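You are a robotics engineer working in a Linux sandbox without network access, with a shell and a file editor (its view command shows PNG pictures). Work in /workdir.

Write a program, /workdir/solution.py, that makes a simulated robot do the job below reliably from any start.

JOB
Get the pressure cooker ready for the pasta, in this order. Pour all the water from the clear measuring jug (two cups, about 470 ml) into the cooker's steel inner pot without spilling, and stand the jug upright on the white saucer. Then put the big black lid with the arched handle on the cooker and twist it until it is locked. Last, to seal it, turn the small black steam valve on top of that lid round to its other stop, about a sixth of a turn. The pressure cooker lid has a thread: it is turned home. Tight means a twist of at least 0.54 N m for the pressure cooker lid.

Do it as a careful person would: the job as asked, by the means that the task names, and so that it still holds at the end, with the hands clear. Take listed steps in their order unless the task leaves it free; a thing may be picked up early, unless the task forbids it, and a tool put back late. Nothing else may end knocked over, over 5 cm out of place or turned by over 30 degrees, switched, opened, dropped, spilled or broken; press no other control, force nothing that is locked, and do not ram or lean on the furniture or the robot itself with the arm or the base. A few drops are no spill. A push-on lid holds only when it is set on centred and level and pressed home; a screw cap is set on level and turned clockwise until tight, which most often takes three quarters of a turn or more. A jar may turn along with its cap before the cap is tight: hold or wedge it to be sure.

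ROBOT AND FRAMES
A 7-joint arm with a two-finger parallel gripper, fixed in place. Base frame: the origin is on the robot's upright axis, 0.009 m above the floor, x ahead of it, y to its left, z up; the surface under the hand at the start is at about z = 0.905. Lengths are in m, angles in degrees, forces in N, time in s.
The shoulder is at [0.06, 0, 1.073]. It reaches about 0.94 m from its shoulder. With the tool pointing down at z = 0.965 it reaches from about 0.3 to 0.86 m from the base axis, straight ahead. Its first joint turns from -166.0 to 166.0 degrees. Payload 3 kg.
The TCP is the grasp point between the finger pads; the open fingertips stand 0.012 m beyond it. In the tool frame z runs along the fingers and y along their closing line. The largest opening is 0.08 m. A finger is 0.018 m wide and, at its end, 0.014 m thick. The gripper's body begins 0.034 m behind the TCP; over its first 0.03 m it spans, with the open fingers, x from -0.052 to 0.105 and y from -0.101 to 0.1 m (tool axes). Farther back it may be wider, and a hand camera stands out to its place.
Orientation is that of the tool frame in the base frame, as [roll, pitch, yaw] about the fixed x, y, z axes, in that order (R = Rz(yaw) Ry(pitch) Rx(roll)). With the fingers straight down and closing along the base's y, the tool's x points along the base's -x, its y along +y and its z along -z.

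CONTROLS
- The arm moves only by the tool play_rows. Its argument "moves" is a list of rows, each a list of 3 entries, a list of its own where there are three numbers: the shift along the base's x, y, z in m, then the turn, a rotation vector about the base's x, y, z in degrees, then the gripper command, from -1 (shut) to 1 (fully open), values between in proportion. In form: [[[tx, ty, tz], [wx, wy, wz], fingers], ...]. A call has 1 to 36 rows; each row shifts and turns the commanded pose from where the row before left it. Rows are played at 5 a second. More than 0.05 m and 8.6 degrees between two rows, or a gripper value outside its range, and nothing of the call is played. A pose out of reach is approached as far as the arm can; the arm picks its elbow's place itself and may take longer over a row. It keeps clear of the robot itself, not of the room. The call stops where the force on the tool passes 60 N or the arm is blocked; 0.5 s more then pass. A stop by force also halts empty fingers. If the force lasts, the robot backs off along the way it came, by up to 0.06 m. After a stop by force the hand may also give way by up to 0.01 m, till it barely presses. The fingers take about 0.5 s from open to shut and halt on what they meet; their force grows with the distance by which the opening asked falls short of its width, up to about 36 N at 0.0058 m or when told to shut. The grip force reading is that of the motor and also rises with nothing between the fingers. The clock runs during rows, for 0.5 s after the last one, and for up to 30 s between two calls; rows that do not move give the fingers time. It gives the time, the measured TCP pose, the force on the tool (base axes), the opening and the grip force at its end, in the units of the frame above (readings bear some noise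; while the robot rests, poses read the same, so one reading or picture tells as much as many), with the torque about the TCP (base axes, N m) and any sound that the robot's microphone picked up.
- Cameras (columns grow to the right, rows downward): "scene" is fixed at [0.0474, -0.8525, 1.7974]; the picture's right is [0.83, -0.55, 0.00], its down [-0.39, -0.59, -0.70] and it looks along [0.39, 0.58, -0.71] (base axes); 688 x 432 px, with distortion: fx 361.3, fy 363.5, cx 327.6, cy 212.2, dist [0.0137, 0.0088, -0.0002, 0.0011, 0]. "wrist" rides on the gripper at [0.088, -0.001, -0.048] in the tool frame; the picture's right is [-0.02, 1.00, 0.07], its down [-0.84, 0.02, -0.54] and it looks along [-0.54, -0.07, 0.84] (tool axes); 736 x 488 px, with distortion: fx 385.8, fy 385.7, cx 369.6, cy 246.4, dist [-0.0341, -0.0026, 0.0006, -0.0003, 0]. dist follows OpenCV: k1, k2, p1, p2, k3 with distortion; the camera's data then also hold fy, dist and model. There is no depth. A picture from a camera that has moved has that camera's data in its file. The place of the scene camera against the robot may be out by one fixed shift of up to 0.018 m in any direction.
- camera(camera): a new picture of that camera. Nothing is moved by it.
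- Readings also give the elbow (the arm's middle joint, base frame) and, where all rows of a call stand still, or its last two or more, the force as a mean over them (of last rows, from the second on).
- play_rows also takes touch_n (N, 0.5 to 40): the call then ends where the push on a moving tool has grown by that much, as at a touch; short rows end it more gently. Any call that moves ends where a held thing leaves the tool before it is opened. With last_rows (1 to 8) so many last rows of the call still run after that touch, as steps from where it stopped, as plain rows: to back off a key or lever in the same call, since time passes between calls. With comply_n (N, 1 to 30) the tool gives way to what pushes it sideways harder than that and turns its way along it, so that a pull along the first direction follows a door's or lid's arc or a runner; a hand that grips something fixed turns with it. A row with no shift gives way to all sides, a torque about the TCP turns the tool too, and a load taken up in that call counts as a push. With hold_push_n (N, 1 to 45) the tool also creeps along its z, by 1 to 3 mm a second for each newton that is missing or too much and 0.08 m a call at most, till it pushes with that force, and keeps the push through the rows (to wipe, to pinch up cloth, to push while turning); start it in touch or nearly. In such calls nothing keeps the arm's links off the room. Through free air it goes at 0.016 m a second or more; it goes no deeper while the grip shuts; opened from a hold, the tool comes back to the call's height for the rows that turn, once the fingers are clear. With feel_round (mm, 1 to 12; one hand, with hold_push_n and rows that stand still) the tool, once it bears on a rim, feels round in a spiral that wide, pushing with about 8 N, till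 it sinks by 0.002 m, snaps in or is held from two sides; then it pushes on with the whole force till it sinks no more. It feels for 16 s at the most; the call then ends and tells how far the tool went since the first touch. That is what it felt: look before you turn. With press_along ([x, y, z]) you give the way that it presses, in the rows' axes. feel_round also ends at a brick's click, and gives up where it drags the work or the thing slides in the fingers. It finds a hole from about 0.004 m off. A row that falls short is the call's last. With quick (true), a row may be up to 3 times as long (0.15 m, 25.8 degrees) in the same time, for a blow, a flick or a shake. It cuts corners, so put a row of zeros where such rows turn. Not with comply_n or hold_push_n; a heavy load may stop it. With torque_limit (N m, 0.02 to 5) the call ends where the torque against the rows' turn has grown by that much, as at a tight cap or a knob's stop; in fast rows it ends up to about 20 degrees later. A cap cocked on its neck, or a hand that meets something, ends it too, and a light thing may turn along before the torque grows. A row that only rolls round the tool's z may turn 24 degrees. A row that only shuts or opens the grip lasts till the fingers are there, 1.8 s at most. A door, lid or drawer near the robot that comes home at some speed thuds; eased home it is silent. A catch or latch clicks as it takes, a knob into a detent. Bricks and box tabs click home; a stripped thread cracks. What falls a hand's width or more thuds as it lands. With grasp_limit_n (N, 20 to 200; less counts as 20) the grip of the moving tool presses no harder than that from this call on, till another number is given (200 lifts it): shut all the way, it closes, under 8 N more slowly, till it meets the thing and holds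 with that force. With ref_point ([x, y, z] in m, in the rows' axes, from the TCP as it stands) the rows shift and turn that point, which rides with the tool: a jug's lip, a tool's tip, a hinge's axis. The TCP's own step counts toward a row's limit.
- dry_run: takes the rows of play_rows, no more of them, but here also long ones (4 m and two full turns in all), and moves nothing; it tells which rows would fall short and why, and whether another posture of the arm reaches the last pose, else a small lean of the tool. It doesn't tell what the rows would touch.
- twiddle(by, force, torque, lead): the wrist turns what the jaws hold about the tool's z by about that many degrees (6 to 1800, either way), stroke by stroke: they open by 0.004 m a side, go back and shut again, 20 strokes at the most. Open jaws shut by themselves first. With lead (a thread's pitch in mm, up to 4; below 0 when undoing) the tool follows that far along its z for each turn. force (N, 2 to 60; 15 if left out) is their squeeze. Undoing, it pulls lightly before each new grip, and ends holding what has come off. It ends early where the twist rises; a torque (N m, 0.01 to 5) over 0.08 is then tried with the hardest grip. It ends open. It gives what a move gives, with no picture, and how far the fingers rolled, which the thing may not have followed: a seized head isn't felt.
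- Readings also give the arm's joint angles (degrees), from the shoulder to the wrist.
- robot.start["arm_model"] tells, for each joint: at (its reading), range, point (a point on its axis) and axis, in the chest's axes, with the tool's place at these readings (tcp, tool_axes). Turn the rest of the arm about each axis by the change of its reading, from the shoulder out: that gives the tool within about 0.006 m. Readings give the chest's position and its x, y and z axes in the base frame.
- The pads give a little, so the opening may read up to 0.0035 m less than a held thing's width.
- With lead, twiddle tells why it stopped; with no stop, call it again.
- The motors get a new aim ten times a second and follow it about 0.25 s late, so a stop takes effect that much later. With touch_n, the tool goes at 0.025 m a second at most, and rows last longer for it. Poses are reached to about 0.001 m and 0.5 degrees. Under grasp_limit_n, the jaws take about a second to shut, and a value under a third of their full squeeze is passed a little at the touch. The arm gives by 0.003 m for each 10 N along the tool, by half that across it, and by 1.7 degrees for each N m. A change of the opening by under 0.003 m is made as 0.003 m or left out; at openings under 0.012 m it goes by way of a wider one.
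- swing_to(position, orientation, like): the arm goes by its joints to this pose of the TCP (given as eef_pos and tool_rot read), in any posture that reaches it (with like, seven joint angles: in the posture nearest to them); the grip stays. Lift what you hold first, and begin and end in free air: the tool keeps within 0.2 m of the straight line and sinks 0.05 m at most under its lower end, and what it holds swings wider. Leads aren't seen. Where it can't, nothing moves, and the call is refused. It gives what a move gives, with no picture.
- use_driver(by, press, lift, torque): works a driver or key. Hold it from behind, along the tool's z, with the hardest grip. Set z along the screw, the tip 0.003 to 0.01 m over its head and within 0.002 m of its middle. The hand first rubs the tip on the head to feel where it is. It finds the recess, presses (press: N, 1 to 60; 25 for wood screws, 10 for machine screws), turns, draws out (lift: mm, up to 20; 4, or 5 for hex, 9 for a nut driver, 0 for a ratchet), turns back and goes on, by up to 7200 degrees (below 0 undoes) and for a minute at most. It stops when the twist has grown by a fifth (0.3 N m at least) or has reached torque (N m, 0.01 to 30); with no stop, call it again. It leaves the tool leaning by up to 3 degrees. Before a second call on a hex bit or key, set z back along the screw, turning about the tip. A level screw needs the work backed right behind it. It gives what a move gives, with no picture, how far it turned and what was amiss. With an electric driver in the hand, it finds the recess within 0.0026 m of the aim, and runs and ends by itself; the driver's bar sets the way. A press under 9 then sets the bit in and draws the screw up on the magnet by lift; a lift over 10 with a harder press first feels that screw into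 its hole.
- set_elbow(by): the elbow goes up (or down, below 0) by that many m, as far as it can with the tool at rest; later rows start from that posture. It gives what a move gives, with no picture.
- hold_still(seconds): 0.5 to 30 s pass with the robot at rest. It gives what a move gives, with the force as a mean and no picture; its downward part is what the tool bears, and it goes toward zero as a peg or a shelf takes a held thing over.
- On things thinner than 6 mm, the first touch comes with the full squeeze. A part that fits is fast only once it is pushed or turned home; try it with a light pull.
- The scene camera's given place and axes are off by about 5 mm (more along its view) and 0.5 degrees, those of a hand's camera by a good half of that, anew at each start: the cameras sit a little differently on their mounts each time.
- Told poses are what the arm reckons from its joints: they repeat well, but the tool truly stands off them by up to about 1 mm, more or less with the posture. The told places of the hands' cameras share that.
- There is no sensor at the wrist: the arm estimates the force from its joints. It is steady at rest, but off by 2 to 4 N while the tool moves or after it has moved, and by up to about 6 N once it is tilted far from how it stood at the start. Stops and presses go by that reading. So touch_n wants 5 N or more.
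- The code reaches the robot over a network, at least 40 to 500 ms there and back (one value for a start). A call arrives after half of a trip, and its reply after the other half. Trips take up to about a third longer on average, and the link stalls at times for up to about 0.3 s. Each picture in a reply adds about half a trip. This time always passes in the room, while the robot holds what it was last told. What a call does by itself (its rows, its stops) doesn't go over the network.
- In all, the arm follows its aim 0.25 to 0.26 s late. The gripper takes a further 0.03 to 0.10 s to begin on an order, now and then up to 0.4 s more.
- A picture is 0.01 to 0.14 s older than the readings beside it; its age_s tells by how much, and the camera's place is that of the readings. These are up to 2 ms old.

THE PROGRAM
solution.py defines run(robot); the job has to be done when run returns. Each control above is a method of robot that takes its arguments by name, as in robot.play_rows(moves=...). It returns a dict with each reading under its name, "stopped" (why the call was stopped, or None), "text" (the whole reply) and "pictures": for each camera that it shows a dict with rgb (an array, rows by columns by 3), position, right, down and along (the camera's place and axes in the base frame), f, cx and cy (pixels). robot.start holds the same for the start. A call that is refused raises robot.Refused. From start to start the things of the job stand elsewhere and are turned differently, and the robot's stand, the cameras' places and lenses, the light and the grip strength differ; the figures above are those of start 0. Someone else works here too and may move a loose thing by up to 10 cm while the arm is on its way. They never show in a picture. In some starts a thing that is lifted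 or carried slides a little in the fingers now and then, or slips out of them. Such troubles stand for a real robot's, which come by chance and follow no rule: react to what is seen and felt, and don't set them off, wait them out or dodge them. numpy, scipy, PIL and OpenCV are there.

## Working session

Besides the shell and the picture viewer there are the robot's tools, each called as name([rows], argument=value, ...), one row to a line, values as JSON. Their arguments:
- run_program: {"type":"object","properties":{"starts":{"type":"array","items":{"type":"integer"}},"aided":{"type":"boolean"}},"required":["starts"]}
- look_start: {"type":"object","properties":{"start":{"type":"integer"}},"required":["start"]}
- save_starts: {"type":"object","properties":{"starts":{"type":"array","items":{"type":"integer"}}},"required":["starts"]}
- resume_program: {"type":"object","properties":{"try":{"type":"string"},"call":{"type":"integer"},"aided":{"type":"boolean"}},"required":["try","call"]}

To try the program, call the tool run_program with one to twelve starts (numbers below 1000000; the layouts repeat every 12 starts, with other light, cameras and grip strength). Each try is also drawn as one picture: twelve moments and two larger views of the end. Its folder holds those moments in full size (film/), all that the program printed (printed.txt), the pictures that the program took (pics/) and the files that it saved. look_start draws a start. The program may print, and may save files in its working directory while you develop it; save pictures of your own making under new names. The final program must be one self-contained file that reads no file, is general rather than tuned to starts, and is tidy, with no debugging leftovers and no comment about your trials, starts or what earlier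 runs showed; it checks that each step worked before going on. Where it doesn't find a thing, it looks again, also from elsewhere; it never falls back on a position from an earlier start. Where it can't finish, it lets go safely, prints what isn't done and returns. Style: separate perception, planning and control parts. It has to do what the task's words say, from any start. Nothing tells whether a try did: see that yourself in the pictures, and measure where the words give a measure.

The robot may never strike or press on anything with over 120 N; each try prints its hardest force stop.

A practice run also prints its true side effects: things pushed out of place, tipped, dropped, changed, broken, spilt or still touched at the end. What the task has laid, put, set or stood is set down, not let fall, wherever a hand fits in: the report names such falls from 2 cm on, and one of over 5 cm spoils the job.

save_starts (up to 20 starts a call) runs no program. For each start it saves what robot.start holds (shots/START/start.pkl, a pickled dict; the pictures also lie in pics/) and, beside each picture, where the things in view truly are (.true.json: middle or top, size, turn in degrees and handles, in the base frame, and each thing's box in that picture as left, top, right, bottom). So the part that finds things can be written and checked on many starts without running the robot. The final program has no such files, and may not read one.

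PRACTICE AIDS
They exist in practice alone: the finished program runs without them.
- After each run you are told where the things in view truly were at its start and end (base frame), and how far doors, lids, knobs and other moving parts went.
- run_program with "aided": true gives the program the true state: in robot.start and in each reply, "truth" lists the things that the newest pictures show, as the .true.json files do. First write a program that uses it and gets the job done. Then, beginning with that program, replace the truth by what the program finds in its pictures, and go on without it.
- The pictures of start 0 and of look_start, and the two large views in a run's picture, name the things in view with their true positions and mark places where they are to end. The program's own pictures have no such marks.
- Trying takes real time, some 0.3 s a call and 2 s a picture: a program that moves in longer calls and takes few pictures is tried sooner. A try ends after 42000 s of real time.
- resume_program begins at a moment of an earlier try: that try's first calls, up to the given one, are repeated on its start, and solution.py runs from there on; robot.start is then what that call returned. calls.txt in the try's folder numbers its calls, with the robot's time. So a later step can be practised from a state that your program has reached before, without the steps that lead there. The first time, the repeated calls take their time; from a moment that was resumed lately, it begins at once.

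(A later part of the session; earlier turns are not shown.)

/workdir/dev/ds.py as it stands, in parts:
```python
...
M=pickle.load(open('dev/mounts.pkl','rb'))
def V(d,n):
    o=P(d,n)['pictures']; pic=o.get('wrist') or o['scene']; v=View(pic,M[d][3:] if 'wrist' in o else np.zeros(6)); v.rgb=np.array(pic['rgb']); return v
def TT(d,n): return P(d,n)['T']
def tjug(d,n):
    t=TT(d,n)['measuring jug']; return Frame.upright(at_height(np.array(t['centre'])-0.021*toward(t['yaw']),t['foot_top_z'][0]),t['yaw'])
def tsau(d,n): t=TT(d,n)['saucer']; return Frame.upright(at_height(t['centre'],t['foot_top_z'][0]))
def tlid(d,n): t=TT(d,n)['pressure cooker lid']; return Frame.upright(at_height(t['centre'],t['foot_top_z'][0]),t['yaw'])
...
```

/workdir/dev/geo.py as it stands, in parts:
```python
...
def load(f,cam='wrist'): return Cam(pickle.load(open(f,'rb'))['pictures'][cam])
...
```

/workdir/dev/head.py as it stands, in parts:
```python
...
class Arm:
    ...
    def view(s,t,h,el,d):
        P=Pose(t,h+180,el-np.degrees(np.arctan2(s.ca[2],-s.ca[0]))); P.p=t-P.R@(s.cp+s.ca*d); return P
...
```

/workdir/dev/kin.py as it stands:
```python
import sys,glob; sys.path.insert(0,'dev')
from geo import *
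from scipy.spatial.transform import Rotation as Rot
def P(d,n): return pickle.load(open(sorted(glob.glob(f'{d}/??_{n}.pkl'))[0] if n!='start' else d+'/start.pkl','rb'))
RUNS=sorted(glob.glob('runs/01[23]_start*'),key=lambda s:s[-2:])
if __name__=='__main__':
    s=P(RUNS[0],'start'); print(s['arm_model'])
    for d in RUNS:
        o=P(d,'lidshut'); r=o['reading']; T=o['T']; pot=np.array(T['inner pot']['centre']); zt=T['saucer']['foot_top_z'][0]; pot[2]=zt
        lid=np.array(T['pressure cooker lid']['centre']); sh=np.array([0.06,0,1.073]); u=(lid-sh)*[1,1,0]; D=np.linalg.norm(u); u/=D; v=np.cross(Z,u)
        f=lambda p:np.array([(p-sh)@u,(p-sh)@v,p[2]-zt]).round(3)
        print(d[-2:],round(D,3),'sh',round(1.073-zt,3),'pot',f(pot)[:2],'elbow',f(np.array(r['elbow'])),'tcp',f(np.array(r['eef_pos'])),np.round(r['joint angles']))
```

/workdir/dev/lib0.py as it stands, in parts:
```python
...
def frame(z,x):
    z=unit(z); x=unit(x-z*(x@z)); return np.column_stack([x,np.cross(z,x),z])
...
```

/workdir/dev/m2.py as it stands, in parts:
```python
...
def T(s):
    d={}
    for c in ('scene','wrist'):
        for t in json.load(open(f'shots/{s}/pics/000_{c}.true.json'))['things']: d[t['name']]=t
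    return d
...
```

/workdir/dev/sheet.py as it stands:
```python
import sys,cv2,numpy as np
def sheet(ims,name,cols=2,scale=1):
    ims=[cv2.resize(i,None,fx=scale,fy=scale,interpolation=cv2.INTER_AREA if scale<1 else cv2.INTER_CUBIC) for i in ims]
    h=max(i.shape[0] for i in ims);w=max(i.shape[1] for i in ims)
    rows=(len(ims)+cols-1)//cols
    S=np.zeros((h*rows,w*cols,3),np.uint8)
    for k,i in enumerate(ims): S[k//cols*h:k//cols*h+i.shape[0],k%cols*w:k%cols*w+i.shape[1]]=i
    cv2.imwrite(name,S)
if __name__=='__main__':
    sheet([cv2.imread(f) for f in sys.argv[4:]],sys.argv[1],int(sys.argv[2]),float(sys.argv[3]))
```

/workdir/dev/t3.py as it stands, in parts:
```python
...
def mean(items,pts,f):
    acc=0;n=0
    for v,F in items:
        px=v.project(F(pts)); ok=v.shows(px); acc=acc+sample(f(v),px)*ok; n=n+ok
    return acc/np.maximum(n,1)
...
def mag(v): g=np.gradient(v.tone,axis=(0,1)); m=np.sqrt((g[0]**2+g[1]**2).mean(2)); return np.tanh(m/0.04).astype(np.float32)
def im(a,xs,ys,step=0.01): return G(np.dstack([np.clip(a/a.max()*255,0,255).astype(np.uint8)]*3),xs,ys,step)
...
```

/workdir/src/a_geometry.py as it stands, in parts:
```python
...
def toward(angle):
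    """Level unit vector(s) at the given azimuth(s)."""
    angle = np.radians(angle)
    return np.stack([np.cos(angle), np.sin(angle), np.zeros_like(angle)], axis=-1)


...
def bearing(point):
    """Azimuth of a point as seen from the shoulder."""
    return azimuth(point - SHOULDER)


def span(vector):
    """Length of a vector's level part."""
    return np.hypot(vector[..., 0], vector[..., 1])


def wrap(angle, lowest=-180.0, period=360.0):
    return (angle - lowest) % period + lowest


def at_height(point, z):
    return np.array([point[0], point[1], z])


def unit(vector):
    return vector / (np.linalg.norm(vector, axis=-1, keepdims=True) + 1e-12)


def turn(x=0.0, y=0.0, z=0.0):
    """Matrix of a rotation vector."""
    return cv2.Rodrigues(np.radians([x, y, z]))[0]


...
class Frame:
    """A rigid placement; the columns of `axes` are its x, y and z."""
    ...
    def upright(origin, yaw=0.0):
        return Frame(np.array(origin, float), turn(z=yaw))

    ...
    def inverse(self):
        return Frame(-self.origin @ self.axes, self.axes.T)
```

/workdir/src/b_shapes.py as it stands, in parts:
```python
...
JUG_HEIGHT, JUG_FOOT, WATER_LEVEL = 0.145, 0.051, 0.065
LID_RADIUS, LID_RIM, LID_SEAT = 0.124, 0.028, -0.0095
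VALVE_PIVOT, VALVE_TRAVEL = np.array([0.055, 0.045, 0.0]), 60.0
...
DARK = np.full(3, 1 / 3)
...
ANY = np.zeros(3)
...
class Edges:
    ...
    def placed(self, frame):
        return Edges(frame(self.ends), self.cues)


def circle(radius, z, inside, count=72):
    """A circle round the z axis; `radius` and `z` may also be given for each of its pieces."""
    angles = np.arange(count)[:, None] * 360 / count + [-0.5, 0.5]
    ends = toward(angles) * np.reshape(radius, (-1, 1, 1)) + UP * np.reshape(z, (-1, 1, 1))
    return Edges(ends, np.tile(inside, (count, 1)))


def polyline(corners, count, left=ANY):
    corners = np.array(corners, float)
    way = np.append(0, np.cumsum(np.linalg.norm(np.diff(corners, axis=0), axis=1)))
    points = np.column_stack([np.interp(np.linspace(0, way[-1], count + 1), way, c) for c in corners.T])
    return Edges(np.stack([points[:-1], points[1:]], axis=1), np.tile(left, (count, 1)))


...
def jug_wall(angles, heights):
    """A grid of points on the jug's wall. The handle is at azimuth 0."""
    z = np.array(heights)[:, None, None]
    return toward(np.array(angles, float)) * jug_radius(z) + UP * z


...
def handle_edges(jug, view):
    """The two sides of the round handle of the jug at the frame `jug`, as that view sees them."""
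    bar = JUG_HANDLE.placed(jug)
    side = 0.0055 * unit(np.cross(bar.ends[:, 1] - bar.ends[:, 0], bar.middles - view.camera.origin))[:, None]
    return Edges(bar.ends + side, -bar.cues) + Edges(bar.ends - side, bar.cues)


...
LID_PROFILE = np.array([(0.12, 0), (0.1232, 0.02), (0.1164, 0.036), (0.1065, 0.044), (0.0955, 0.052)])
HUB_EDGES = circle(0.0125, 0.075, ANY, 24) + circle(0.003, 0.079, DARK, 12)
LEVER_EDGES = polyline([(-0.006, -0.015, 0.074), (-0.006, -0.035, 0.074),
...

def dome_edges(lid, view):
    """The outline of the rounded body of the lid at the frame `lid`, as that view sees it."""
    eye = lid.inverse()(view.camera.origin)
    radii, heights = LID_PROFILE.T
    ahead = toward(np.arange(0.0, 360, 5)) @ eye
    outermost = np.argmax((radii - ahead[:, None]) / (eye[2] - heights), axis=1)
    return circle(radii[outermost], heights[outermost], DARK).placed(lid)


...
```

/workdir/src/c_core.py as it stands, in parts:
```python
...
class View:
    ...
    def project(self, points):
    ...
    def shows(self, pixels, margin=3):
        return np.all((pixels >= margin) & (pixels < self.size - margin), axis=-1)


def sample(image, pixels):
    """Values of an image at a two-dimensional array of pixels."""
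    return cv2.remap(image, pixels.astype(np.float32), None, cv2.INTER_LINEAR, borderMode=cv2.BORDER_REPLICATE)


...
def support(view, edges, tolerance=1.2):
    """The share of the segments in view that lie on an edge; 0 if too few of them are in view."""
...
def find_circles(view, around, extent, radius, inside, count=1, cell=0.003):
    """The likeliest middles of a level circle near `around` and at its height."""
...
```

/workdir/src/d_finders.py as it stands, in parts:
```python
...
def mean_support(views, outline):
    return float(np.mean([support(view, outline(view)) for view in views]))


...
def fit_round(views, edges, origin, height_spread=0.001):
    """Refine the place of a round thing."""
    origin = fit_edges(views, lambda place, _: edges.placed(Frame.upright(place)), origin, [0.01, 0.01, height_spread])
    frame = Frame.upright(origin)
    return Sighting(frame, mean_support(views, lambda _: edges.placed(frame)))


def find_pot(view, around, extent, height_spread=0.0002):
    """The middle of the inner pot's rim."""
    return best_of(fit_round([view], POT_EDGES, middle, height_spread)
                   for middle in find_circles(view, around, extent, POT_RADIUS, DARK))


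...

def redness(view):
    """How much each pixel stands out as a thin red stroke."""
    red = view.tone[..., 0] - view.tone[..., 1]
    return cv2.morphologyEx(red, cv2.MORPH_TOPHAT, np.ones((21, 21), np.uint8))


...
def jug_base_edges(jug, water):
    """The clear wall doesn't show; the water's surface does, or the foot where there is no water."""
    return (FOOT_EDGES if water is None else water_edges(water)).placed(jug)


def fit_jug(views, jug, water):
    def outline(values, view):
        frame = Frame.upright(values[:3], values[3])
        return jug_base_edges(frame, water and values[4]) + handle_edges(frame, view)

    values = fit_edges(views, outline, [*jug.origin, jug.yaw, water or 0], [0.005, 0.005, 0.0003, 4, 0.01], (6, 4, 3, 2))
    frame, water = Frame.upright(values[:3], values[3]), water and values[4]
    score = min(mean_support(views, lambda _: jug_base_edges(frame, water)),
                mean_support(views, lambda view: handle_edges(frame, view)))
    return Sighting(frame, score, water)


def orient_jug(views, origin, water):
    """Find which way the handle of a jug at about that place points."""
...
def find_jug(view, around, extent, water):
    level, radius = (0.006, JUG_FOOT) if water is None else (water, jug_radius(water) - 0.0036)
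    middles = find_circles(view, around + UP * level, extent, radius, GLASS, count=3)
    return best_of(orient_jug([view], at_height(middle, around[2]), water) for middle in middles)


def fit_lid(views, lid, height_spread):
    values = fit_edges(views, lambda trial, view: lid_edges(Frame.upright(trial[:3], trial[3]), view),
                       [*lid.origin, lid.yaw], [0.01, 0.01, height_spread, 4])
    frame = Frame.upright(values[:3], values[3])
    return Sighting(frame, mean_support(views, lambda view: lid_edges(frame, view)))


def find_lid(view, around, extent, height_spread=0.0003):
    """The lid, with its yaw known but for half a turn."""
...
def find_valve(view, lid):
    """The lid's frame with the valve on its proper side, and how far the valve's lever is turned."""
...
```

```bash
cd /workdir && for d in runs/01[23]_*; do echo -n "${d: -2} "; grep 'in hand' $d/printed.txt | sed -E 's/^([a-z0-9]+) [0-9.]+ in hand \[ *([-0-9]+)\. +([-0-9]+)\. +([-0-9]+)\.\].* ([0-9.]+) \[[^[]*$/\1:\2,\3,\4/' | tr '\n' ' ' | cut -c1-230; echo; done
```

```text
14 shut:70,0,45 lifted:70,0,45 high:70,0,46 wait:70,1,46 over:69,-0,46 40:70,0,46 poured:69,0,47 sau:70,-1,46 low:70,0,46 shut:15,1,36 lift:15,1,36 over:15,1,36 set:15,0,36 

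20 shut:70,0,45 lifted:69,-0,45 high:70,0,45 wait:69,0,45 over:69,1,46 40:69,0,46 poured:68,1,47 sau:69,0,46 low:69,-0,47 shut:19,0,43 lift:19,0,43 over:20,-0,44 set:20,-0,43 

12 shut:75,-0,36 lifted:75,-1,35 high:75,-0,36 wait:75,-1,36 over:75,-0,36 40:74,-0,36 poured:75,-1,36 sau:75,0,37 low:74,-0,37 shut:28,-1,59 lift:27,-0,59 over:27,-0,60 set:27,1,59 

13 shut:70,0,45 lifted:70,-0,46 high:70,0,46 wait:69,-1,45 over:70,0,46 40:70,0,47 poured:70,0,46 sau:70,-1,46 low:70,-0,46 shut:16,0,41 lift:16,-0,40 over:15,1,42 set:15,-0,41 

15 shut:70,-0,46 lifted:71,-0,46 high:69,-0,48 wait:68,1,48 over:68,1,48 40:68,1,49 poured:70,1,49 sau:67,-1,48 low:68,-0,48 shut:18,1,40 lift:17,1,40 over:18,0,45 set:19,-0,45 

16 shut:70,0,46 lifted:70,-1,45 high:70,-1,45 wait:70,0,45 over:70,-1,46 40:69,-0,46 poured:69,-1,46 sau:70,-1,47 low:69,-1,47 shut:16,0,40 lift:17,-0,40 over:16,0,40 set:16,-1,41 

17 shut:70,-1,45 lifted:69,-0,46 high:69,0,47 wait:70,-1,47 over:70,-1,48 40:70,-1,47 poured:69,0,46 sau:69,0,48 low:68,1,48 shut:16,-1,42 lift:16,-1,41 over:16,-0,41 set:17,-0,41 

18 shut:70,-0,46 lifted:55,-0,64 high:56,-0,64 wait:56,-1,64 over:56,-1,64 40:55,-0,64 poured:56,-0,64 sau:-16,-1,65 low:-62,4,36 shut:17,-1,41 lift:17,-1,41 over:17,-1,40 set:17,-1,41 

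19 shut:70,0,45 lifted:67,-0,49 high:64,-0,53 wait:63,-0,54 over:62,0,55 40:62,-0,56 poured:62,0,55 sau:62,0,55 low:62,-1,55 shut:15,1,41 lift:16,-0,41 over:15,-0,41 set:16,-0,40 

21 shut:70,-0,44 lifted:70,0,44 high:69,0,45 wait:70,-1,45 over:69,0,46 40:70,-0,45 poured:69,-0,45 sau:69,0,45 low:69,0,46 shut:17,0,40 lift:17,-0,41 over:17,-0,40 set:17,0,40 

22 shut:70,-0,45 lifted:70,-0,46 high:70,0,46 wait:69,0,45 over:69,-0,46 40:69,0,46 poured:70,0,46 sau:70,0,45 low:69,-0,47 shut:16,-0,40 lift:42,15,136 shut:16,-0,41 lift:16,-0,41 over:16,-0,40 set:17,0,41 

23 shut:70,-1,47 lifted:69,-1,46 high:67,9,191 shut:72,-0,21 lifted:52,-1,89 high:114,-1,299 wait:219,241,348 over:427,236,268 40:485,242,124 poured:338,240,-222 sau:-308,-106,308 low:-255,-130,417 shut:17,0,59 lift:21,0,63 over:20,0
```

```bash
cd /workdir && cat >> src/d_finders.py <<'E'
class JugTracker:
    """Follows the jug's sagging and sliding in the fingers by its red scale, learnt at the grasp."""

    def __init__(self, view, jug, tool):
        self.pivot = jug.inverse()(tool.origin)
        self.as_grasped = tool.inverse() @ jug
        self.slip = np.zeros(4)
        grid = jug_wall(np.arange(-100, -34, 1.0), np.arange(0.052, 0.13, 0.001))
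        self.points = grid[view.shows(view.project(jug(grid)))]
        self.patterns = {blur: self.values(image, view, jug(self.points)[None])[0]
                         for blur, image in self.images(view).items()}

    @staticmethod
    def images(view):
        red = np.minimum(redness(view, 41), 0.6)
        return {blur: cv2.GaussianBlur(red, (0, 0), blur) for blur in (6, 3, 1.5)}

    @staticmethod
    def values(image, view, points):
        return sample(image, view.project(points))

    def in_hand(self, slip=None):
        """The jug's frame in the tool's, given its sag, its swivel and its slide outward and upward."""
        sag, swivel, outward, upward = self.slip if slip is None else slip
        axes = turn(y=-sag) @ turn(z=swivel)
        return self.as_grasped @ Frame(self.pivot - axes @ self.pivot + [outward, 0, upward], axes)

    def mismatch(self, view, tool, image, pattern, slips, stride=1):
        """For each slip, the differences between the normalised patterns, learnt and seen."""
        points = np.array([(tool @ self.in_hand(slip))(self.points[::stride]) for slip in slips])
        seen, pattern = self.values(image, view, points), pattern[::stride]
        return unit(seen - seen.mean(axis=1, keepdims=True)) - unit(pattern - pattern.mean())

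    def update(self, view, tool):
        """Take the slip from a new picture; tells whether the scale was recognised in it."""
        images = self.images(view)
        ranges = np.arange(-9, 31, 1.5), (-3, 0, 3), np.arange(-2, 3) * 0.003, np.arange(-4, 2) * 0.003
        slips = self.slip + np.stack(np.meshgrid(*ranges), axis=-1).reshape(-1, 4)
        slip = slips[np.argmin((self.mismatch(view, tool, images[6], self.patterns[6], slips, 7) ** 2).sum(axis=1))]
        steps = np.diag([0.2, 0.2, 0.0003, 0.0003])
        for blur in np.repeat(list(images), 6):
            errors = self.mismatch(view, tool, images[blur], self.patterns[blur], [slip, *(slip + steps), *(slip - steps)])
            slip = slip - np.linalg.lstsq((errors[1:5] - errors[5:]).T / 2, errors[0], rcond=None)[0] @ steps
        self.likeness = 1 - (errors[0] ** 2).sum() / 2
        if self.likeness > 0.5:
            self.slip = slip
        return self.likeness > 0.5


E
python3 - <<'E'
s=open('/workdir/src/d_finders.py').read()
s=s.replace('''def redness(view):
    """How much each pixel stands out as a thin red stroke."""''','''def redness(view, width=21):
    """How much each pixel stands out as a red stroke less than `width` pixels wide."""''').replace("np.ones((21, 21)","np.ones((width, width)")
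open('/workdir/src/d_finders.py','w').write(s)
E
cat >> dev/ds.py <<'E'
def tool(d,n): r=P(d,n)['reading']; return Frame(np.array(r['eef_pos']),Rotation.from_euler('xyz',r['tool_rot'],degrees=True).as_matrix())
E
cat > dev/t9.py <<'E'
exec(open('dev/ds.py').read())
for d in RUNS[:-1]:
    J=tjug(d,'jug2'); J=Frame.upright(at_height(J.origin,M[d][2]-POT_HEIGHT),J.yaw); t=time.time()
    s0=fit_jug([V(d,n) for n in ('jug0','jug1','jug2','jugpre')],J,0.065)
    v=V(d,'jugshut'); s=fit_jug([v],s0.frame,s0.water); print(d[-2:],((s.frame.origin-s0.frame.origin)*1000).round(1)[:2],round(s.score,2),end=' ')
    tr=JugTracker(v,s0.frame,tool(d,'jugshut'))
    for n in ('juglift','potheld','over','poured','sauheld','saulow'):
        if d[-2:]=='18' and n[0]=='s': continue
        tr.update(V(d,n),tool(d,n)); F=tool(d,n)@tr.in_hand(); T=TT(d,n)['measuring jug']
        print('%3.0f%3.0f%3.0f %4.1f %.2f %.2f|'%(*(F([0.021,0,0.0725])-T['centre'])*1000,np.degrees(np.arccos(F.axes[2,2]))-T['tilt'],tr.likeness,support(V(d,n),FOOT_EDGES.placed(F),4)),end='')
    print(round(time.time()-t))
E
python3 dev/t9.py
```

```text
12 [-0.1 -0.1] 0.47  -0 -1 -0  0.4 0.97 0.02| -0 -1 -0  0.3 0.86 0.14|  0  0  0 -0.1 0.92 0.12| -0  0  0  0.4 0.95 1.00|  0  0 -1  0.3 0.83 0.64|  0 -0 -0  0.2 0.95 0.92|1
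13 [0.6 0.2] 0.53  -1 -0 -1 -0.3 0.97 0.08| -0 -2 -0  0.5 0.87 0.58|  0 -1  0  0.1 0.93 0.14| -1 -0 -1  0.4 0.95 0.85| -1 -1 -0  0.7 0.81 0.62| -1 -1 -0 -0.5 0.95 0.91|1
14 [-0.4  0.2] 0.47   0 -0 -1 -0.3 0.96 0.17|  0 -1 -0  0.1 0.86 0.43|  1 -1 -1  0.1 0.86 0.27|  0 -1 -2 -0.0 0.94 0.93|  1 -0  1  0.4 0.86 0.89| -0  0 -0  0.4 0.97 1.00|1
15 [ 0.2 -0.1] 0.47   1  1  2 -0.6 0.88 0.08|  0  0  1 -0.5 0.73 0.61|  0  0  2  0.3 0.86 0.22|  1 -2  1 -0.5 0.90 0.97| -1 -1  1 -0.1 0.80 0.67| -1 -0  1  0.3 0.93 1.00|1
16 [-0.2 -0.2] 0.35   0  0  0  0.2 0.96 0.02| -0  0  0  0.1 0.81 0.53|  0 -0  1 -0.4 0.86 0.16|  1 -1 -0  0.1 0.94 1.00| -0  0  1  0.4 0.81 0.90| -0  0  1  0.2 0.93 0.98|1
17 [-1.1 -0.5] 0.57   2  1  1  0.1 0.96 0.05| -0  0  2 -0.3 0.76 0.32| -0 -1  2  0.1 0.82 0.23|  1 -1 -0  0.2 0.93 0.92|  1  0  2  0.1 0.88 0.72|  1 -0  3  0.3 0.95 1.00|1
18 [-0.8  0.3] 0.33   1 -0  0 -0.8 0.96 0.20| -0 -0  1 -0.3 0.83 0.30| -0 -1  1 -0.1 0.94 0.32|  1 -1  0  0.3 0.91 0.76|1
19 [ 0.3 -0.2] 0.29  -0 -0  0  0.2 0.97 0.18|  1  0  1 -0.1 0.86 0.47|  0 -0  1 -0.0 0.93 0.23|  1 -0  0  0.3 0.97 0.99|  0  0  0 -0.4 0.91 0.77| -0  0  1  0.2 0.96 1.00|1
20 [-0.1 -0.1] 0.41   0  0 -2  0.5 0.94 0.19|  0 -0 -2  0.1 0.81 0.53|  1 -0 -2 -0.2 0.84 0.22|  0  0 -1  0.5 0.93 0.89| -0 -0 -2  0.4 0.81 0.89| -1 -0 -1  0.4 0.92 1.00|1
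21 [ 0.2 -0.2] 0.46  -1  0  1  0.3 0.98 0.02| -0 -1  1  0.5 0.86 0.43|  0 -1  1  0.2 0.91 0.03|  0 -1 -1  0.1 0.95 1.00|  0  0  1  0.2 0.90 0.89| -0  0  2  0.2 0.96 1.00|1
22 [-0.   0.1] 0.3  -1 -0  0  0.3 0.97 0.09| -0 -0  0  0.1 0.77 0.51| -1 -0 -0  0.1 0.87 0.23|  0 -1 -0  0.2 0.93 0.95| -0  0 -0  0.2 0.86 0.67| -0 -0  0  0.2 0.96 1.00|1
```

```bash
cd /workdir && cat > dev/t10.py <<'E'
exec(open('dev/ds.py').read())
def e(s,F,per=360): return '%3.0f%3.0f%3.0f%4.0f %.2f|'%(*((s.frame.origin-F.origin)*1000),wrap(s.frame.yaw-F.yaw,-per/2,per),s.score)
for d in RUNS:
    zt=M[d][2]-POT_HEIGHT; pot=M[d][:3]; print(d[-2:],end=' ')
    S=at_height(tsau(d,'placed').origin,zt+SAUCER_SEAT)
    if d[-2:] not in('18','23'): print('placed',*[e(find_jug(V(d,n),S,0.05,None),tjug(d,n)) for n in('placed','placed2')],end=' ')
    s=find_lid(V(d,'lidon'),pot+UP*LID_SEAT,0.03,0.005); print('lidon',e(s,tlid(d,'lidon'),180),((s.frame.origin-pot)*1000).round(1),end=' ')
    for n in('valve0','valve1'):
        L=tlid(d,n); s=fit_lid([V(d,n)],Frame.upright(pot+UP*LID_SEAT,L.yaw+182),0.002); q,a=find_valve(V(d,n),s.frame)
        print(e(q,Frame.upright(np.array(TT(d,n)['steam valve']['pivot'])-UP*0.06,L.yaw)),a,end=' ')
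    print('\n    pot',*[e(find_pot(V(d,n),pot,0.13),Frame.upright(pot)) for n in('potheld','potfull','scene','potheld_s','over_s','placed_s','lidhigh_s')])
E
python3 dev/t10.py
```

```text
12 placed  -1  0  0  -1 0.65|  -1  0  0  -1 0.76| lidon  -1  0 -0   0 0.78| [-0.3 -0.5 -8.8]  -0 -0  1  -1 0.44| 1.0  -1 -0  1  -0 0.31| 57.0 
    pot -25 -9  0   0 0.25|   0  0  0   0 1.00|  -3  0  0   0 0.37|  -3  1  0   0 0.64|  -3  1 -0   0 0.90|  -3  1  0   0 0.70|  -3 -0  0   0 0.66|
13 placed  -1  0 -1   0 0.53|  -1  0 -1  -0 0.85| lidon  -0 -1 -0  -0 0.74| [ 0.9 -0.3 -9. ]  -0 -1  0  -1 0.39| 2.0  -0 -0  0  -1 0.33| 56.0 
    pot  -0  0 -0   0 0.57|   0 -0 -0   0 1.00|   3 16 -0   0 0.92|   4 16 -0   0 0.75|   4 16 -0   0 1.00|   4 15 -0   0 1.00|   4 15 -0   0 1.00|
14 placed  -0  1 -1   0 0.65|  -0  1 -1  -0 0.90| lidon  -0  0 -0  -0 0.75| [ 0.5 -0.4 -8.8]   1  0 -1  -1 0.42| 2.0  -1  0 -1  -1 0.36| 58.0 
    pot  36-13  0   0 0.43|  -0  0 -0   0 0.99|  -7 26  0   0 1.00|  -7 26  0   0 0.76|  -7 26  0   0 1.00|  -7 25  0   0 1.00|  -7 25  0   0 1.00|
15 placed   0  0  2  -0 0.69|   1 -1  2  -0 0.83| lidon   1  0  2  -0 0.76| [ 0.3  0.1 -8.6]   1  1  1  -1 0.44| 2.0   0  1  1  -0 0.36| 66.0 
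    pot  -0  1  0   0 0.58|  -0  0 -0   0 1.00|  -5 23 -0   0 1.00|  -5 24 -0   0 0.79|  -5 23 -0   0 1.00|  -5 23 -0   0 1.00|  -5 22 -0   0 1.00|
16 placed  -1 -1  1  -1 0.68|  -0 -0  1  -1 0.85| lidon   1 -0  1   0 0.69| [ 1.  -0.5 -8.8]   0  0  1  -1 0.41| 3.0   0 -0  1  -0 0.22| 56.0 
    pot  -0 -1  0   0 0.59|  -0 -0  0   0 1.00|  -4  3  0   0 0.99|  -4  3  0   0 0.77|  -4  3  0   0 1.00| -90-32 -0   0 0.26|  -4  3  0   0 1.00|
17 placed   1  1  2   1 0.53|   1  1  1   0 0.81| lidon   0  1  3   0 0.69| [ 0.  -0.4 -7.6]   0  1  3  -1 0.41| 2.0   1  0  3  -1 0.40| 58.0 
    pot  -1 -0  0   0 0.63|   0  0  0   0 1.00|  17  7 -0   0 0.72|  19  7 -0   0 0.71|  18  7 -0   0 0.96|  18  6 -0   0 0.96|  18  6 -0   0 0.96|
18 lidon   1  0  1   0 0.74| [ 0.4 -0.5 -8.4]   1  0  0  -1 0.39| 2.0   0  0  0  -0 0.42| 65.0 
    pot  -1  2 -0   0 0.50|   0 -0  0   0 0.99|   8  9  0   0 0.62|   9  9  0   0 0.65|   8  9  0   0 0.88|   9  9  0   0 0.88|   9  9  0   0 0.88|
19 placed   0 -0  0  -0 0.68|   0 -1  0  -1 0.87| lidon   2 -1  0   0 0.72| [ 1.2 -0.6 -8.6]   1  0  1  -1 0.44| -10.0  -0 -0  1  -1 0.40| 56.0 
    pot  -1  1  0   0 0.65|  -0  0  0   0 0.99|   7 -3 -0   0 0.45|   9 -2 -0   0 0.68|   8 -3 -0   0 0.94|   8 -3 -0   0 0.94|   8 -3 -0   0 0.94|
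20 placed   1  0 -3   0 0.62|   1 -0 -2   0 0.82| lidon   1 -1 -2  -0 0.76| [-0.2 -1.1 -8.6]   0 -1 -1  -0 0.44| 2.0   0 -1 -1  -1 0.41| 56.0 
    pot  -0  0 -0   0 0.58|   0 -0 -0   0 1.00|  17 -6  0   0 0.79|  16 -6  0   0 0.75|  17 -6  0   0 1.00|  18 -5  0   0 1.00|  17 -5  0   0 1.00|
21 placed   0  0  1  -0 0.52|   0  0  0  -1 0.90| lidon   0 -1  1   0 0.76| [ 1.3 -1.1 -8.8]   0 -1  0  -0 0.44| 3.0   0 -1  0   0 0.33| 56.0 
    pot  -1  0  0   0 0.66|  -0 -0 -0   0 0.99|  -6 13 -0   0 0.88|  -5 14 -0   0 0.73|  -6 13 -0   0 1.00|  -6 13 -0   0 0.99|  -6 13 -0   0 0.99|
22 placed   0  1 -0   1 0.55|   0  0 -1   0 0.88| lidon  -1 -0 -0   0 0.81| [-0.2 -0.5 -8.9]  -0 -0  0  -1 0.42| 2.0  -1  1  0  -1 0.41| 56.0 
    pot  -0  1  0   0 0.59|  -0  0 -0   0 1.00|   2-13 -0   0 0.65|   3-13 -0   0 0.61|   2-13 -0   0 0.61|   2-13 -0   0 0.62|   2-13 -0   0 0.62|
23 lidon  -0 -1 -1   0 0.79| [ 0.8 -2.1 -9.1]   0 -1 -1  -0 0.44| 3.0  -0 -0 -0  -1 0.38| 56.0 
    pot   0  1 -0   0 1.00|  -0 -0 -0   0 1.00|   9  8 -0   0 1.00|   9  8 -0   0 1.00|   9  8 -0   0 1.00|   9  8 -0   0 1.00|   9  8 -0   0 1.00|
```

```bash
cd /workdir && cat > dev/t11.py <<'E'
exec(open('dev/t3.py').read().split("A=np.arange")[0])
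xs=np.arange(-0.02,0.02,0.00015); ys=np.arange(0.02,-0.045,-0.00015); pts=np.stack([*np.meshgrid(xs,ys),np.full((len(ys),len(xs)),0.076)],-1)
out=[]
for n,a in (('valve0',0),('valve1',60),('lidon',0)):
    it=[]
    for d in RUNS:
        v=V(d,n); L=fit_lid([v],tlid(d,n),0.002).frame; it.append((v,Frame.upright(L(VALVE_PIVOT),L.yaw+a)))
    out+=[im(mean(it,pts,lambda v:np.arctanh(mag(v)*0.99)),xs,ys),im(mean(it,pts,lambda v:np.minimum(np.exp(v.tone.mean(2))-15,110)),xs,ys)]
cv2.imwrite('pics/s.png',np.hstack(out))
E
python3 dev/t11.py
```

```text
(no output)
```

View /workdir/pics/s.png

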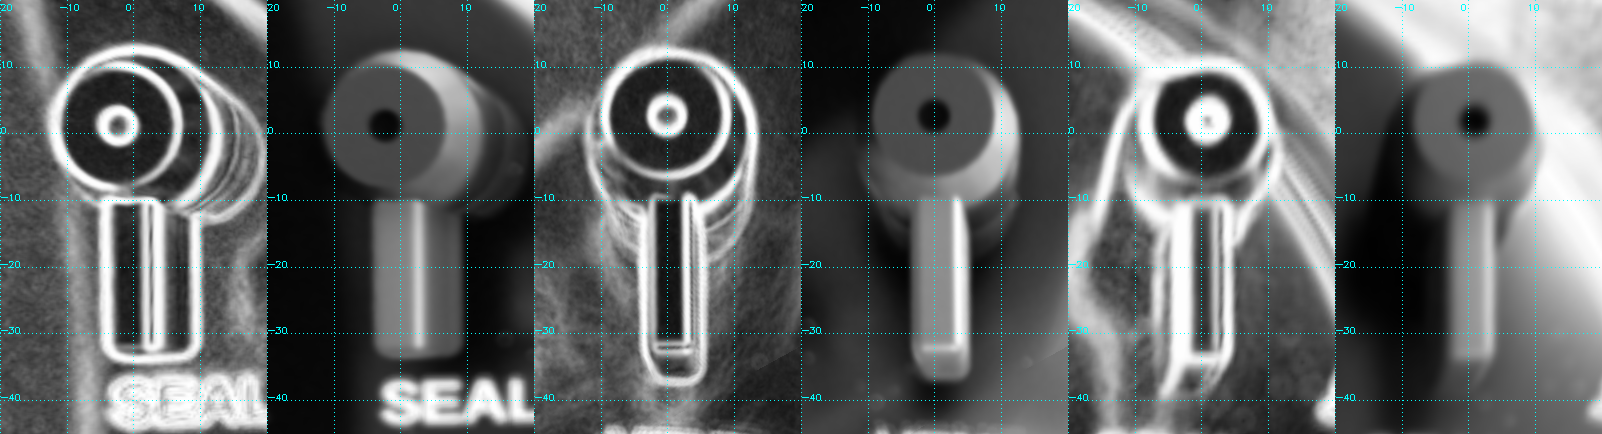

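```bash
cd /workdir && python3 - <<'E'
s=open('/workdir/src/b_shapes.py').read()
a=s.index('HUB_EDGES'); b=s.index('def dome_edges')
s=s[:a]+'''HUB_EDGES = circle(0.0092, 0.0805, ANY, 24) + circle(0.0024, 0.0805, DARK, 12)
LEVER_EDGES = (polyline([(-0.004, -0.014, 0.0755), (-0.004, -0.034, 0.0755),
                         (0.004, -0.034, 0.0755), (0.004, -0.014, 0.0755)], 24)
               + polyline([(0.004, -0.014, 0.066), (0.004, -0.033, 0.066)], 8))


'''+s[b:]
s=s.replace("0.028, -0.0095","0.028, -0.0087")
open('/workdir/src/b_shapes.py','w').write(s)
E
cat > dev/t10.py <<'E'
exec(open('dev/ds.py').read())
def e(s,F,per=360): return '%3.0f%3.0f%3.0f%4.0f %.2f|'%(*((s.frame.origin-F.origin)*1000),wrap(s.frame.yaw-F.yaw,-per/2,per),s.score)
for d in RUNS:
    pot=M[d][:3]; print(d[-2:],end=' ')
    for n in('lidon','valve0','valve1'):
        L=tlid(d,n); s=fit_lid([V(d,n)],Frame.upright(pot+UP*LID_SEAT,L.yaw+182),0.002); q,a=find_valve(V(d,n),s.frame)
        print(round(s.score,2),e(q,Frame.upright(np.array(TT(d,n)['steam valve']['pivot'])-UP*0.06,L.yaw)),a,round(fit_round([V(d,n)], HUB_EDGES, s.frame(VALVE_PIVOT), 0.0001).score,2),end='   ')
    print()
E
python3 dev/t10.py; grep -h -A1 -E '^set' runs/01[23]*/printed.txt | grep -v '^set' | tr '\n' ' '; python3 - <<'E'
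exec(open('/workdir/dev/ds.py').read())
for d in RUNS: s=P(d,'start'); print(d[-2:],s['eef_pos'],s['tool_rot'],np.round(s['joint angles']),round(bearing(M[d][:3])),round(span(M[d][:3]-SHOULDER),2),'jug',round(bearing(tjug(d,'jug2').origin)),round(span(tjug(d,'jug2').origin-SHOULDER),2),'sau',round(bearing(tsau(d,'jug2').origin)),round(span(tsau(d,'jug2').origin-SHOULDER),2),'lid',round(bearing(tlid(d,'lidpre').origin)))
E
```

```text
12 0.79   1  2 -0   0 0.47| 4.0 0.12   0.63  -1  0  1  -1 0.69| -2.0 0.1   0.61  -1  0  1  -0 0.54| 61.0 0.1   
13 0.74  -1  1 -0  -0 0.61| 5.0 0.11   0.62  -1 -1  0  -1 0.67| -3.0 0.21   0.61  -1 -1  0  -1 0.59| 59.0 0.08   
14 0.76  -1  1 -0  -0 0.67| 34.0 0.19   0.6  -1 -0 -1  -1 0.78| -3.0 0.14   0.62  -1 -1 -1  -1 0.61| 60.0 0.13   
15 0.76  -0  2  2  -0 0.61| 36.0 0.16   0.65  -0  1  1  -1 0.69| -4.0 0.23   0.62  -1  0  1  -0 0.59| 60.0 0.22   
16 0.68  -1  1  1   0 0.65| 37.0 0.07   0.6  -1 -0  1  -1 0.72| -4.0 0.15   0.59  -0 -0  1  -0 0.51| 60.0 0.08   
17 0.69  -1  3  3   0 0.50| 3.0 0.33   0.65  -1  2  3  -1 0.61| -2.0 0.18   0.59  -0  0  3  -1 0.51| 61.0 0.24   
18 0.73  -0  1  1   0 0.58| 39.0 0.15   0.65   0 -0  0  -1 0.67| -2.0 0.16   0.66   0 -0  0  -0 0.62| 61.0 0.14   
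19 0.72   0  1  0   0 0.58| 4.0 0.2   0.62  -0 -0  1  -1 0.64| -3.0 0.15   0.61  -0 -0  1  -1 0.61| 59.0 0.24   
20 0.75   1  2 -2  -0 0.50| 4.0 0.11   0.65  -0 -0 -1  -0 0.75| -2.0 0.11   0.65  -0 -0 -1  -1 0.59| 61.0 0.16   
21 0.76  -1  2  1   0 0.60| 5.0 0.09   0.65  -1 -1  0  -0 0.67| -2.0 0.22   0.62  -0 -1  0  -0 0.51| 61.0 0.12   
22 0.81  -1  1 -0   0 0.64| 37.0 0.13   0.65  -1  0  0  -1 0.69| -2.0 0.17   0.63  -1  1  0  -1 0.61| 60.0 0.19   
23 0.78  -0  1 -1   0 0.58| 4.0 0.23   0.59  -0 -0 -1  -0 0.68| -2.0 0.1   0.61  -0  0 -0  -1 0.56| 61.0 0.09   
[-0.001 -0.002  0.043] 0 -- [-0.001  0.     0.044] 0 -- [0.    0.    0.044] 0 -- [0.    0.    0.044] 0 -- [0.    0.001 0.043] 0 -- [ 0.001 -0.001  0.044] 0 -- [0.    0.    0.044] 0 -- [0.    0.    0.043] 0 -- [0.    0.    0.044] 0 -- [0.001 0.    0.043] 0 -- [0.    0.    0.044] 0 -- [ 0.001 -0.001  0.044] 0 12 [0.4773, 0.0063, 1.4098] [180.0, 0.0, 180.0] [  1. -14.  -0.  83.  -0. 112.   1.] -16 0.55 jug -61 0.32 sau -78 0.48 lid -35
13 [0.4368, 0.2099, 1.3801] [-179.9, 0.0, -179.9] [ 28. -15.   1.  88.   0. 106.  29.] 34 0.51 jug -15 0.33 sau -33 0.44 lid 12
14 [0.3531, 0.1573, 1.4066] [180.0, -0.1, -180.0] [ 14. -29.   8.  96.   4. 113.  23.] 21 0.52 jug -17 0.44 sau -53 0.42 lid 1
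15 [0.4081, -0.0451, 1.4431] [179.8, 0.1, -179.9] [ -4. -21.  -2.  83.  -1. 118.  -7.] 21 0.48 jug -31 0.32 sau -50 0.45 lid -1
16 [0.3364, 0.2127, 1.4565] [-180.0, 0.0, -180.0] [ 26. -20.   8.  79.   3. 120.  34.] 24 0.49 jug -16 0.34 sau -39 0.48 lid 5
17 [0.3984, 0.0974, 1.4251] [180.0, 0.1, 180.0] [  3. -24.   8.  88.   4. 115.  12.] 14 0.47 jug -39 0.35 sau -52 0.53 lid -3
18 [0.4662, -0.1341, 1.4125] [179.9, 0.0, -180.0] [-13. -12.  -4.  80.  -1. 112. -17.] 19 0.49 jug -20 0.41 sau -44 0.45 lid -2
19 [0.3862, 0.0223, 1.4269] [180.0, 0.0, 180.0] [  0. -27.   2.  91.   1. 116.   3.] 20 0.49 jug -22 0.4 sau -47 0.45 lid 0
20 [0.4638, -0.0397, 1.4116] [180.0, -0.1, -179.9] [ -1. -16.  -3.  84.  -1. 112.  -5.] -23 0.54 jug -58 0.37 sau -96 0.4 lid -43
21 [0.3227, -0.0931, 1.4806] [180.0, -0.1, -179.9] [ -6. -27.  -7.  80.  -4. 127. -14.] 22 0.51 jug -15 0.37 sau -48 0.39 lid 1
22 [0.3818, -0.1566, 1.4438] [179.9, -0.1, -180.0] [-15. -20.  -7.  82.  -3. 118. -23.] -24 0.5 jug -70 0.39 sau -89 0.49 lid -43
23 [0.074, -0.3278, 1.4522] [180.0, 0.0, 180.0] [-75. -24.  -8.  84.  -4. 120. -83.] -27 0.53 jug -70 0.41 sau -88 0.53 lid -44
```

```bash
cd /workdir && python3 - <<'E'
s=open('/workdir/src/d_finders.py').read()
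s=s.replace('''    score = min(mean_support(views, lambda _: jug_base_edges(frame, water)),
                mean_support(views, lambda view: handle_edges(frame, view)))
''','''    score = np.sqrt(mean_support(views, lambda _: jug_base_edges(frame, water))
                    * mean_support(views, lambda view: handle_edges(frame, view)))
''')
open('/workdir/src/d_finders.py','w').write(s)
E
cat > dev/t12.py <<'E'
exec(open('dev/ds.py').read())
import json
def T(s):
    d={}
    for c in ('scene','wrist'):
        for t in json.load(open(f'shots/{s}/pics/000_{c}.true.json'))['things']: d[t['name']]=t
    return d
for s in (0,12,1,13,5,17): t=T(s); print(s,[(t[n]['centre'],t[n]['yaw']) for n in('measuring jug','saucer','inner pot')])
for d in RUNS:
    zt=M[d][2]-POT_HEIGHT; mid=np.array([0.45,-0.2,zt]); J=tjug(d,'jug2'); L=tlid(d,'lidpre'); print(d[-2:],end=' ')
    for n in ('scene','survey0','survey1','jug1','lid0'):
        v=V(d,n); c=[orient_jug([v],at_height(m,zt),0.065) for m in find_circles(v,mid+UP*0.065,0.6,0.052,GLASS,4)]
        ok=[span(s.frame.origin-J.origin)<0.03 for s in c]
        print('%.2f/%.2f'%(max([0]+[s.score for s,k in zip(c,ok) if k]),max(s.score for s,k in zip(c,ok) if not k)),end=' ')
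    print('pre',*['%.2f/%.2f'%(fit_jug([V(d,n)],J,0.065).score,max(fit_jug([V(d,n)],Frame.upright(J.origin+toward(a)*0.025,J.yaw),0.065).score for a in (0,90.,180,270))) for n in('jugpre','jugshut')],end=' ')
    vs=[V(d,n) for n in('lid0','lid1')]; F=fit_lid(vs,L,0.0003).frame
    print('side',*['%.2f/%.2f'%tuple(fit_round([v],HUB_EDGES,Frame.upright(F.origin,F.yaw+f)(VALVE_PIVOT),0.0001).score for f in(0,180)) for v in vs],'%.2f/%.2f'%tuple(fit_round(vs,HUB_EDGES,Frame.upright(F.origin,F.yaw+f)(VALVE_PIVOT),0.0001).score for f in(0,180)),end=' ')
    v=V(d,'lidpre'); print('lidpre %.2f/%.2f'%(fit_lid([v],F,0.0003).score,max(fit_lid([v],Frame.upright(F.origin+toward(a)*0.025,F.yaw),0.0003).score for a in (0,90.,180,270))),'lidturn %.2f'%np.diff([fit_lid([V(d,n)],tlid(d,n),0.002).frame.yaw for n in('valve0','valve1')])[0])
E
python3 dev/t12.py
```

```text
0 [([0.216, -0.258, 0.977], 92.0), ([0.157, -0.474, 0.915], -128.0), ([0.59, -0.153, 1.06], -83.0)]
12 [([0.216, -0.258, 0.977], 92.0), ([0.157, -0.474, 0.915], -128.0), ([0.59, -0.153, 1.06], -83.0)]
1 [([0.364, -0.061, 0.982], 85.0), ([0.433, -0.239, 0.92], -170.0), ([0.485, 0.288, 1.065], -39.0)]
13 [([0.376, -0.061, 0.982], 86.0), ([0.433, -0.239, 0.92], -170.0), ([0.486, 0.288, 1.065], -39.0)]
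5 [([0.31, -0.22, 0.981], -170.0), ([0.387, -0.414, 0.919], -89.0), ([0.515, 0.109, 1.064], -44.0)]
17 [([0.31, -0.22, 0.981], -170.0), ([0.387, -0.414, 0.919], -89.0), ([0.515, 0.109, 1.064], -44.0)]
12 0.77/0.44 0.68/0.23 0.86/0.35 0.86/0.37 0.00/0.30 pre 0.80/0.21 0.65/0.18 side 0.50/0.33 0.36/0.13 0.47/0.17 lidpre 0.55/0.16 lidturn 0.28
13 0.79/0.33 0.77/0.32 0.00/0.28 0.81/0.50 0.00/0.32 pre 0.57/0.07 0.73/0.03 side 0.69/0.23 0.61/0.11 0.65/0.11 lidpre 0.45/0.10 lidturn 4.71
14 0.83/0.35 0.93/0.35 0.78/0.30 0.75/0.39 0.00/0.34 pre 0.70/0.05 0.68/0.04 side 0.64/0.11 0.44/0.11 0.51/0.17 lidpre 0.51/0.11 lidturn 0.13
15 0.92/0.27 0.84/0.41 0.00/0.34 0.71/0.26 0.00/0.35 pre 0.76/0.09 0.65/0.04 side 0.72/0.28 0.67/0.25 0.71/0.22 lidpre 0.45/0.13 lidturn 1.24
16 0.97/0.47 0.68/0.33 0.72/0.42 0.89/0.19 0.00/0.37 pre 0.68/0.02 0.60/0.02 side 0.83/0.32 0.75/0.10 0.79/0.19 lidpre 0.53/0.11 lidturn 0.05
17 0.89/0.37 0.83/0.35 0.29/0.27 0.79/0.41 0.00/0.36 pre 0.78/0.12 0.70/0.06 side 0.78/0.25 0.58/0.25 0.74/0.21 lidpre 0.39/0.18 lidturn 4.77
18 0.82/0.38 0.68/0.31 0.69/0.31 0.81/0.36 0.00/0.31 pre 0.47/0.04 0.58/0.04 side 0.78/0.28 0.58/0.15 0.65/0.23 lidpre 0.54/0.12 lidturn 0.40
19 0.90/0.42 0.88/0.31 0.96/0.30 0.83/0.37 0.00/0.32 pre 0.60/0.11 0.63/0.13 side 0.86/0.32 0.61/0.08 0.61/0.25 lidpre 0.61/0.16 lidturn 0.03
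20 0.00/0.31 0.72/0.22 0.92/0.26 0.71/0.26 0.00/0.33 pre 0.68/0.05 0.65/0.03 side 0.75/0.27 0.61/0.16 0.72/0.13 lidpre 0.47/0.12 lidturn 0.66
21 0.95/0.51 0.75/0.43 0.85/0.31 0.78/0.36 0.00/0.26 pre 0.66/0.18 0.64/0.06 side 0.75/0.29 0.61/0.17 0.67/0.23 lidpre 0.55/0.12 lidturn 0.08
22 0.78/0.43 0.86/0.35 0.79/0.25 0.81/0.31 0.00/0.38 pre 0.64/0.06 0.55/0.04 side 0.72/0.17 0.58/0.13 0.65/0.11 lidpre 0.48/0.11 lidturn 0.32
23 0.85/0.34 0.69/0.35 0.00/0.36 0.64/0.36 0.00/0.21 pre 0.71/0.05 0.62/0.06 side 0.69/0.25 0.50/0.28 0.60/0.19 lidpre 0.50/0.15 lidturn 0.29
```

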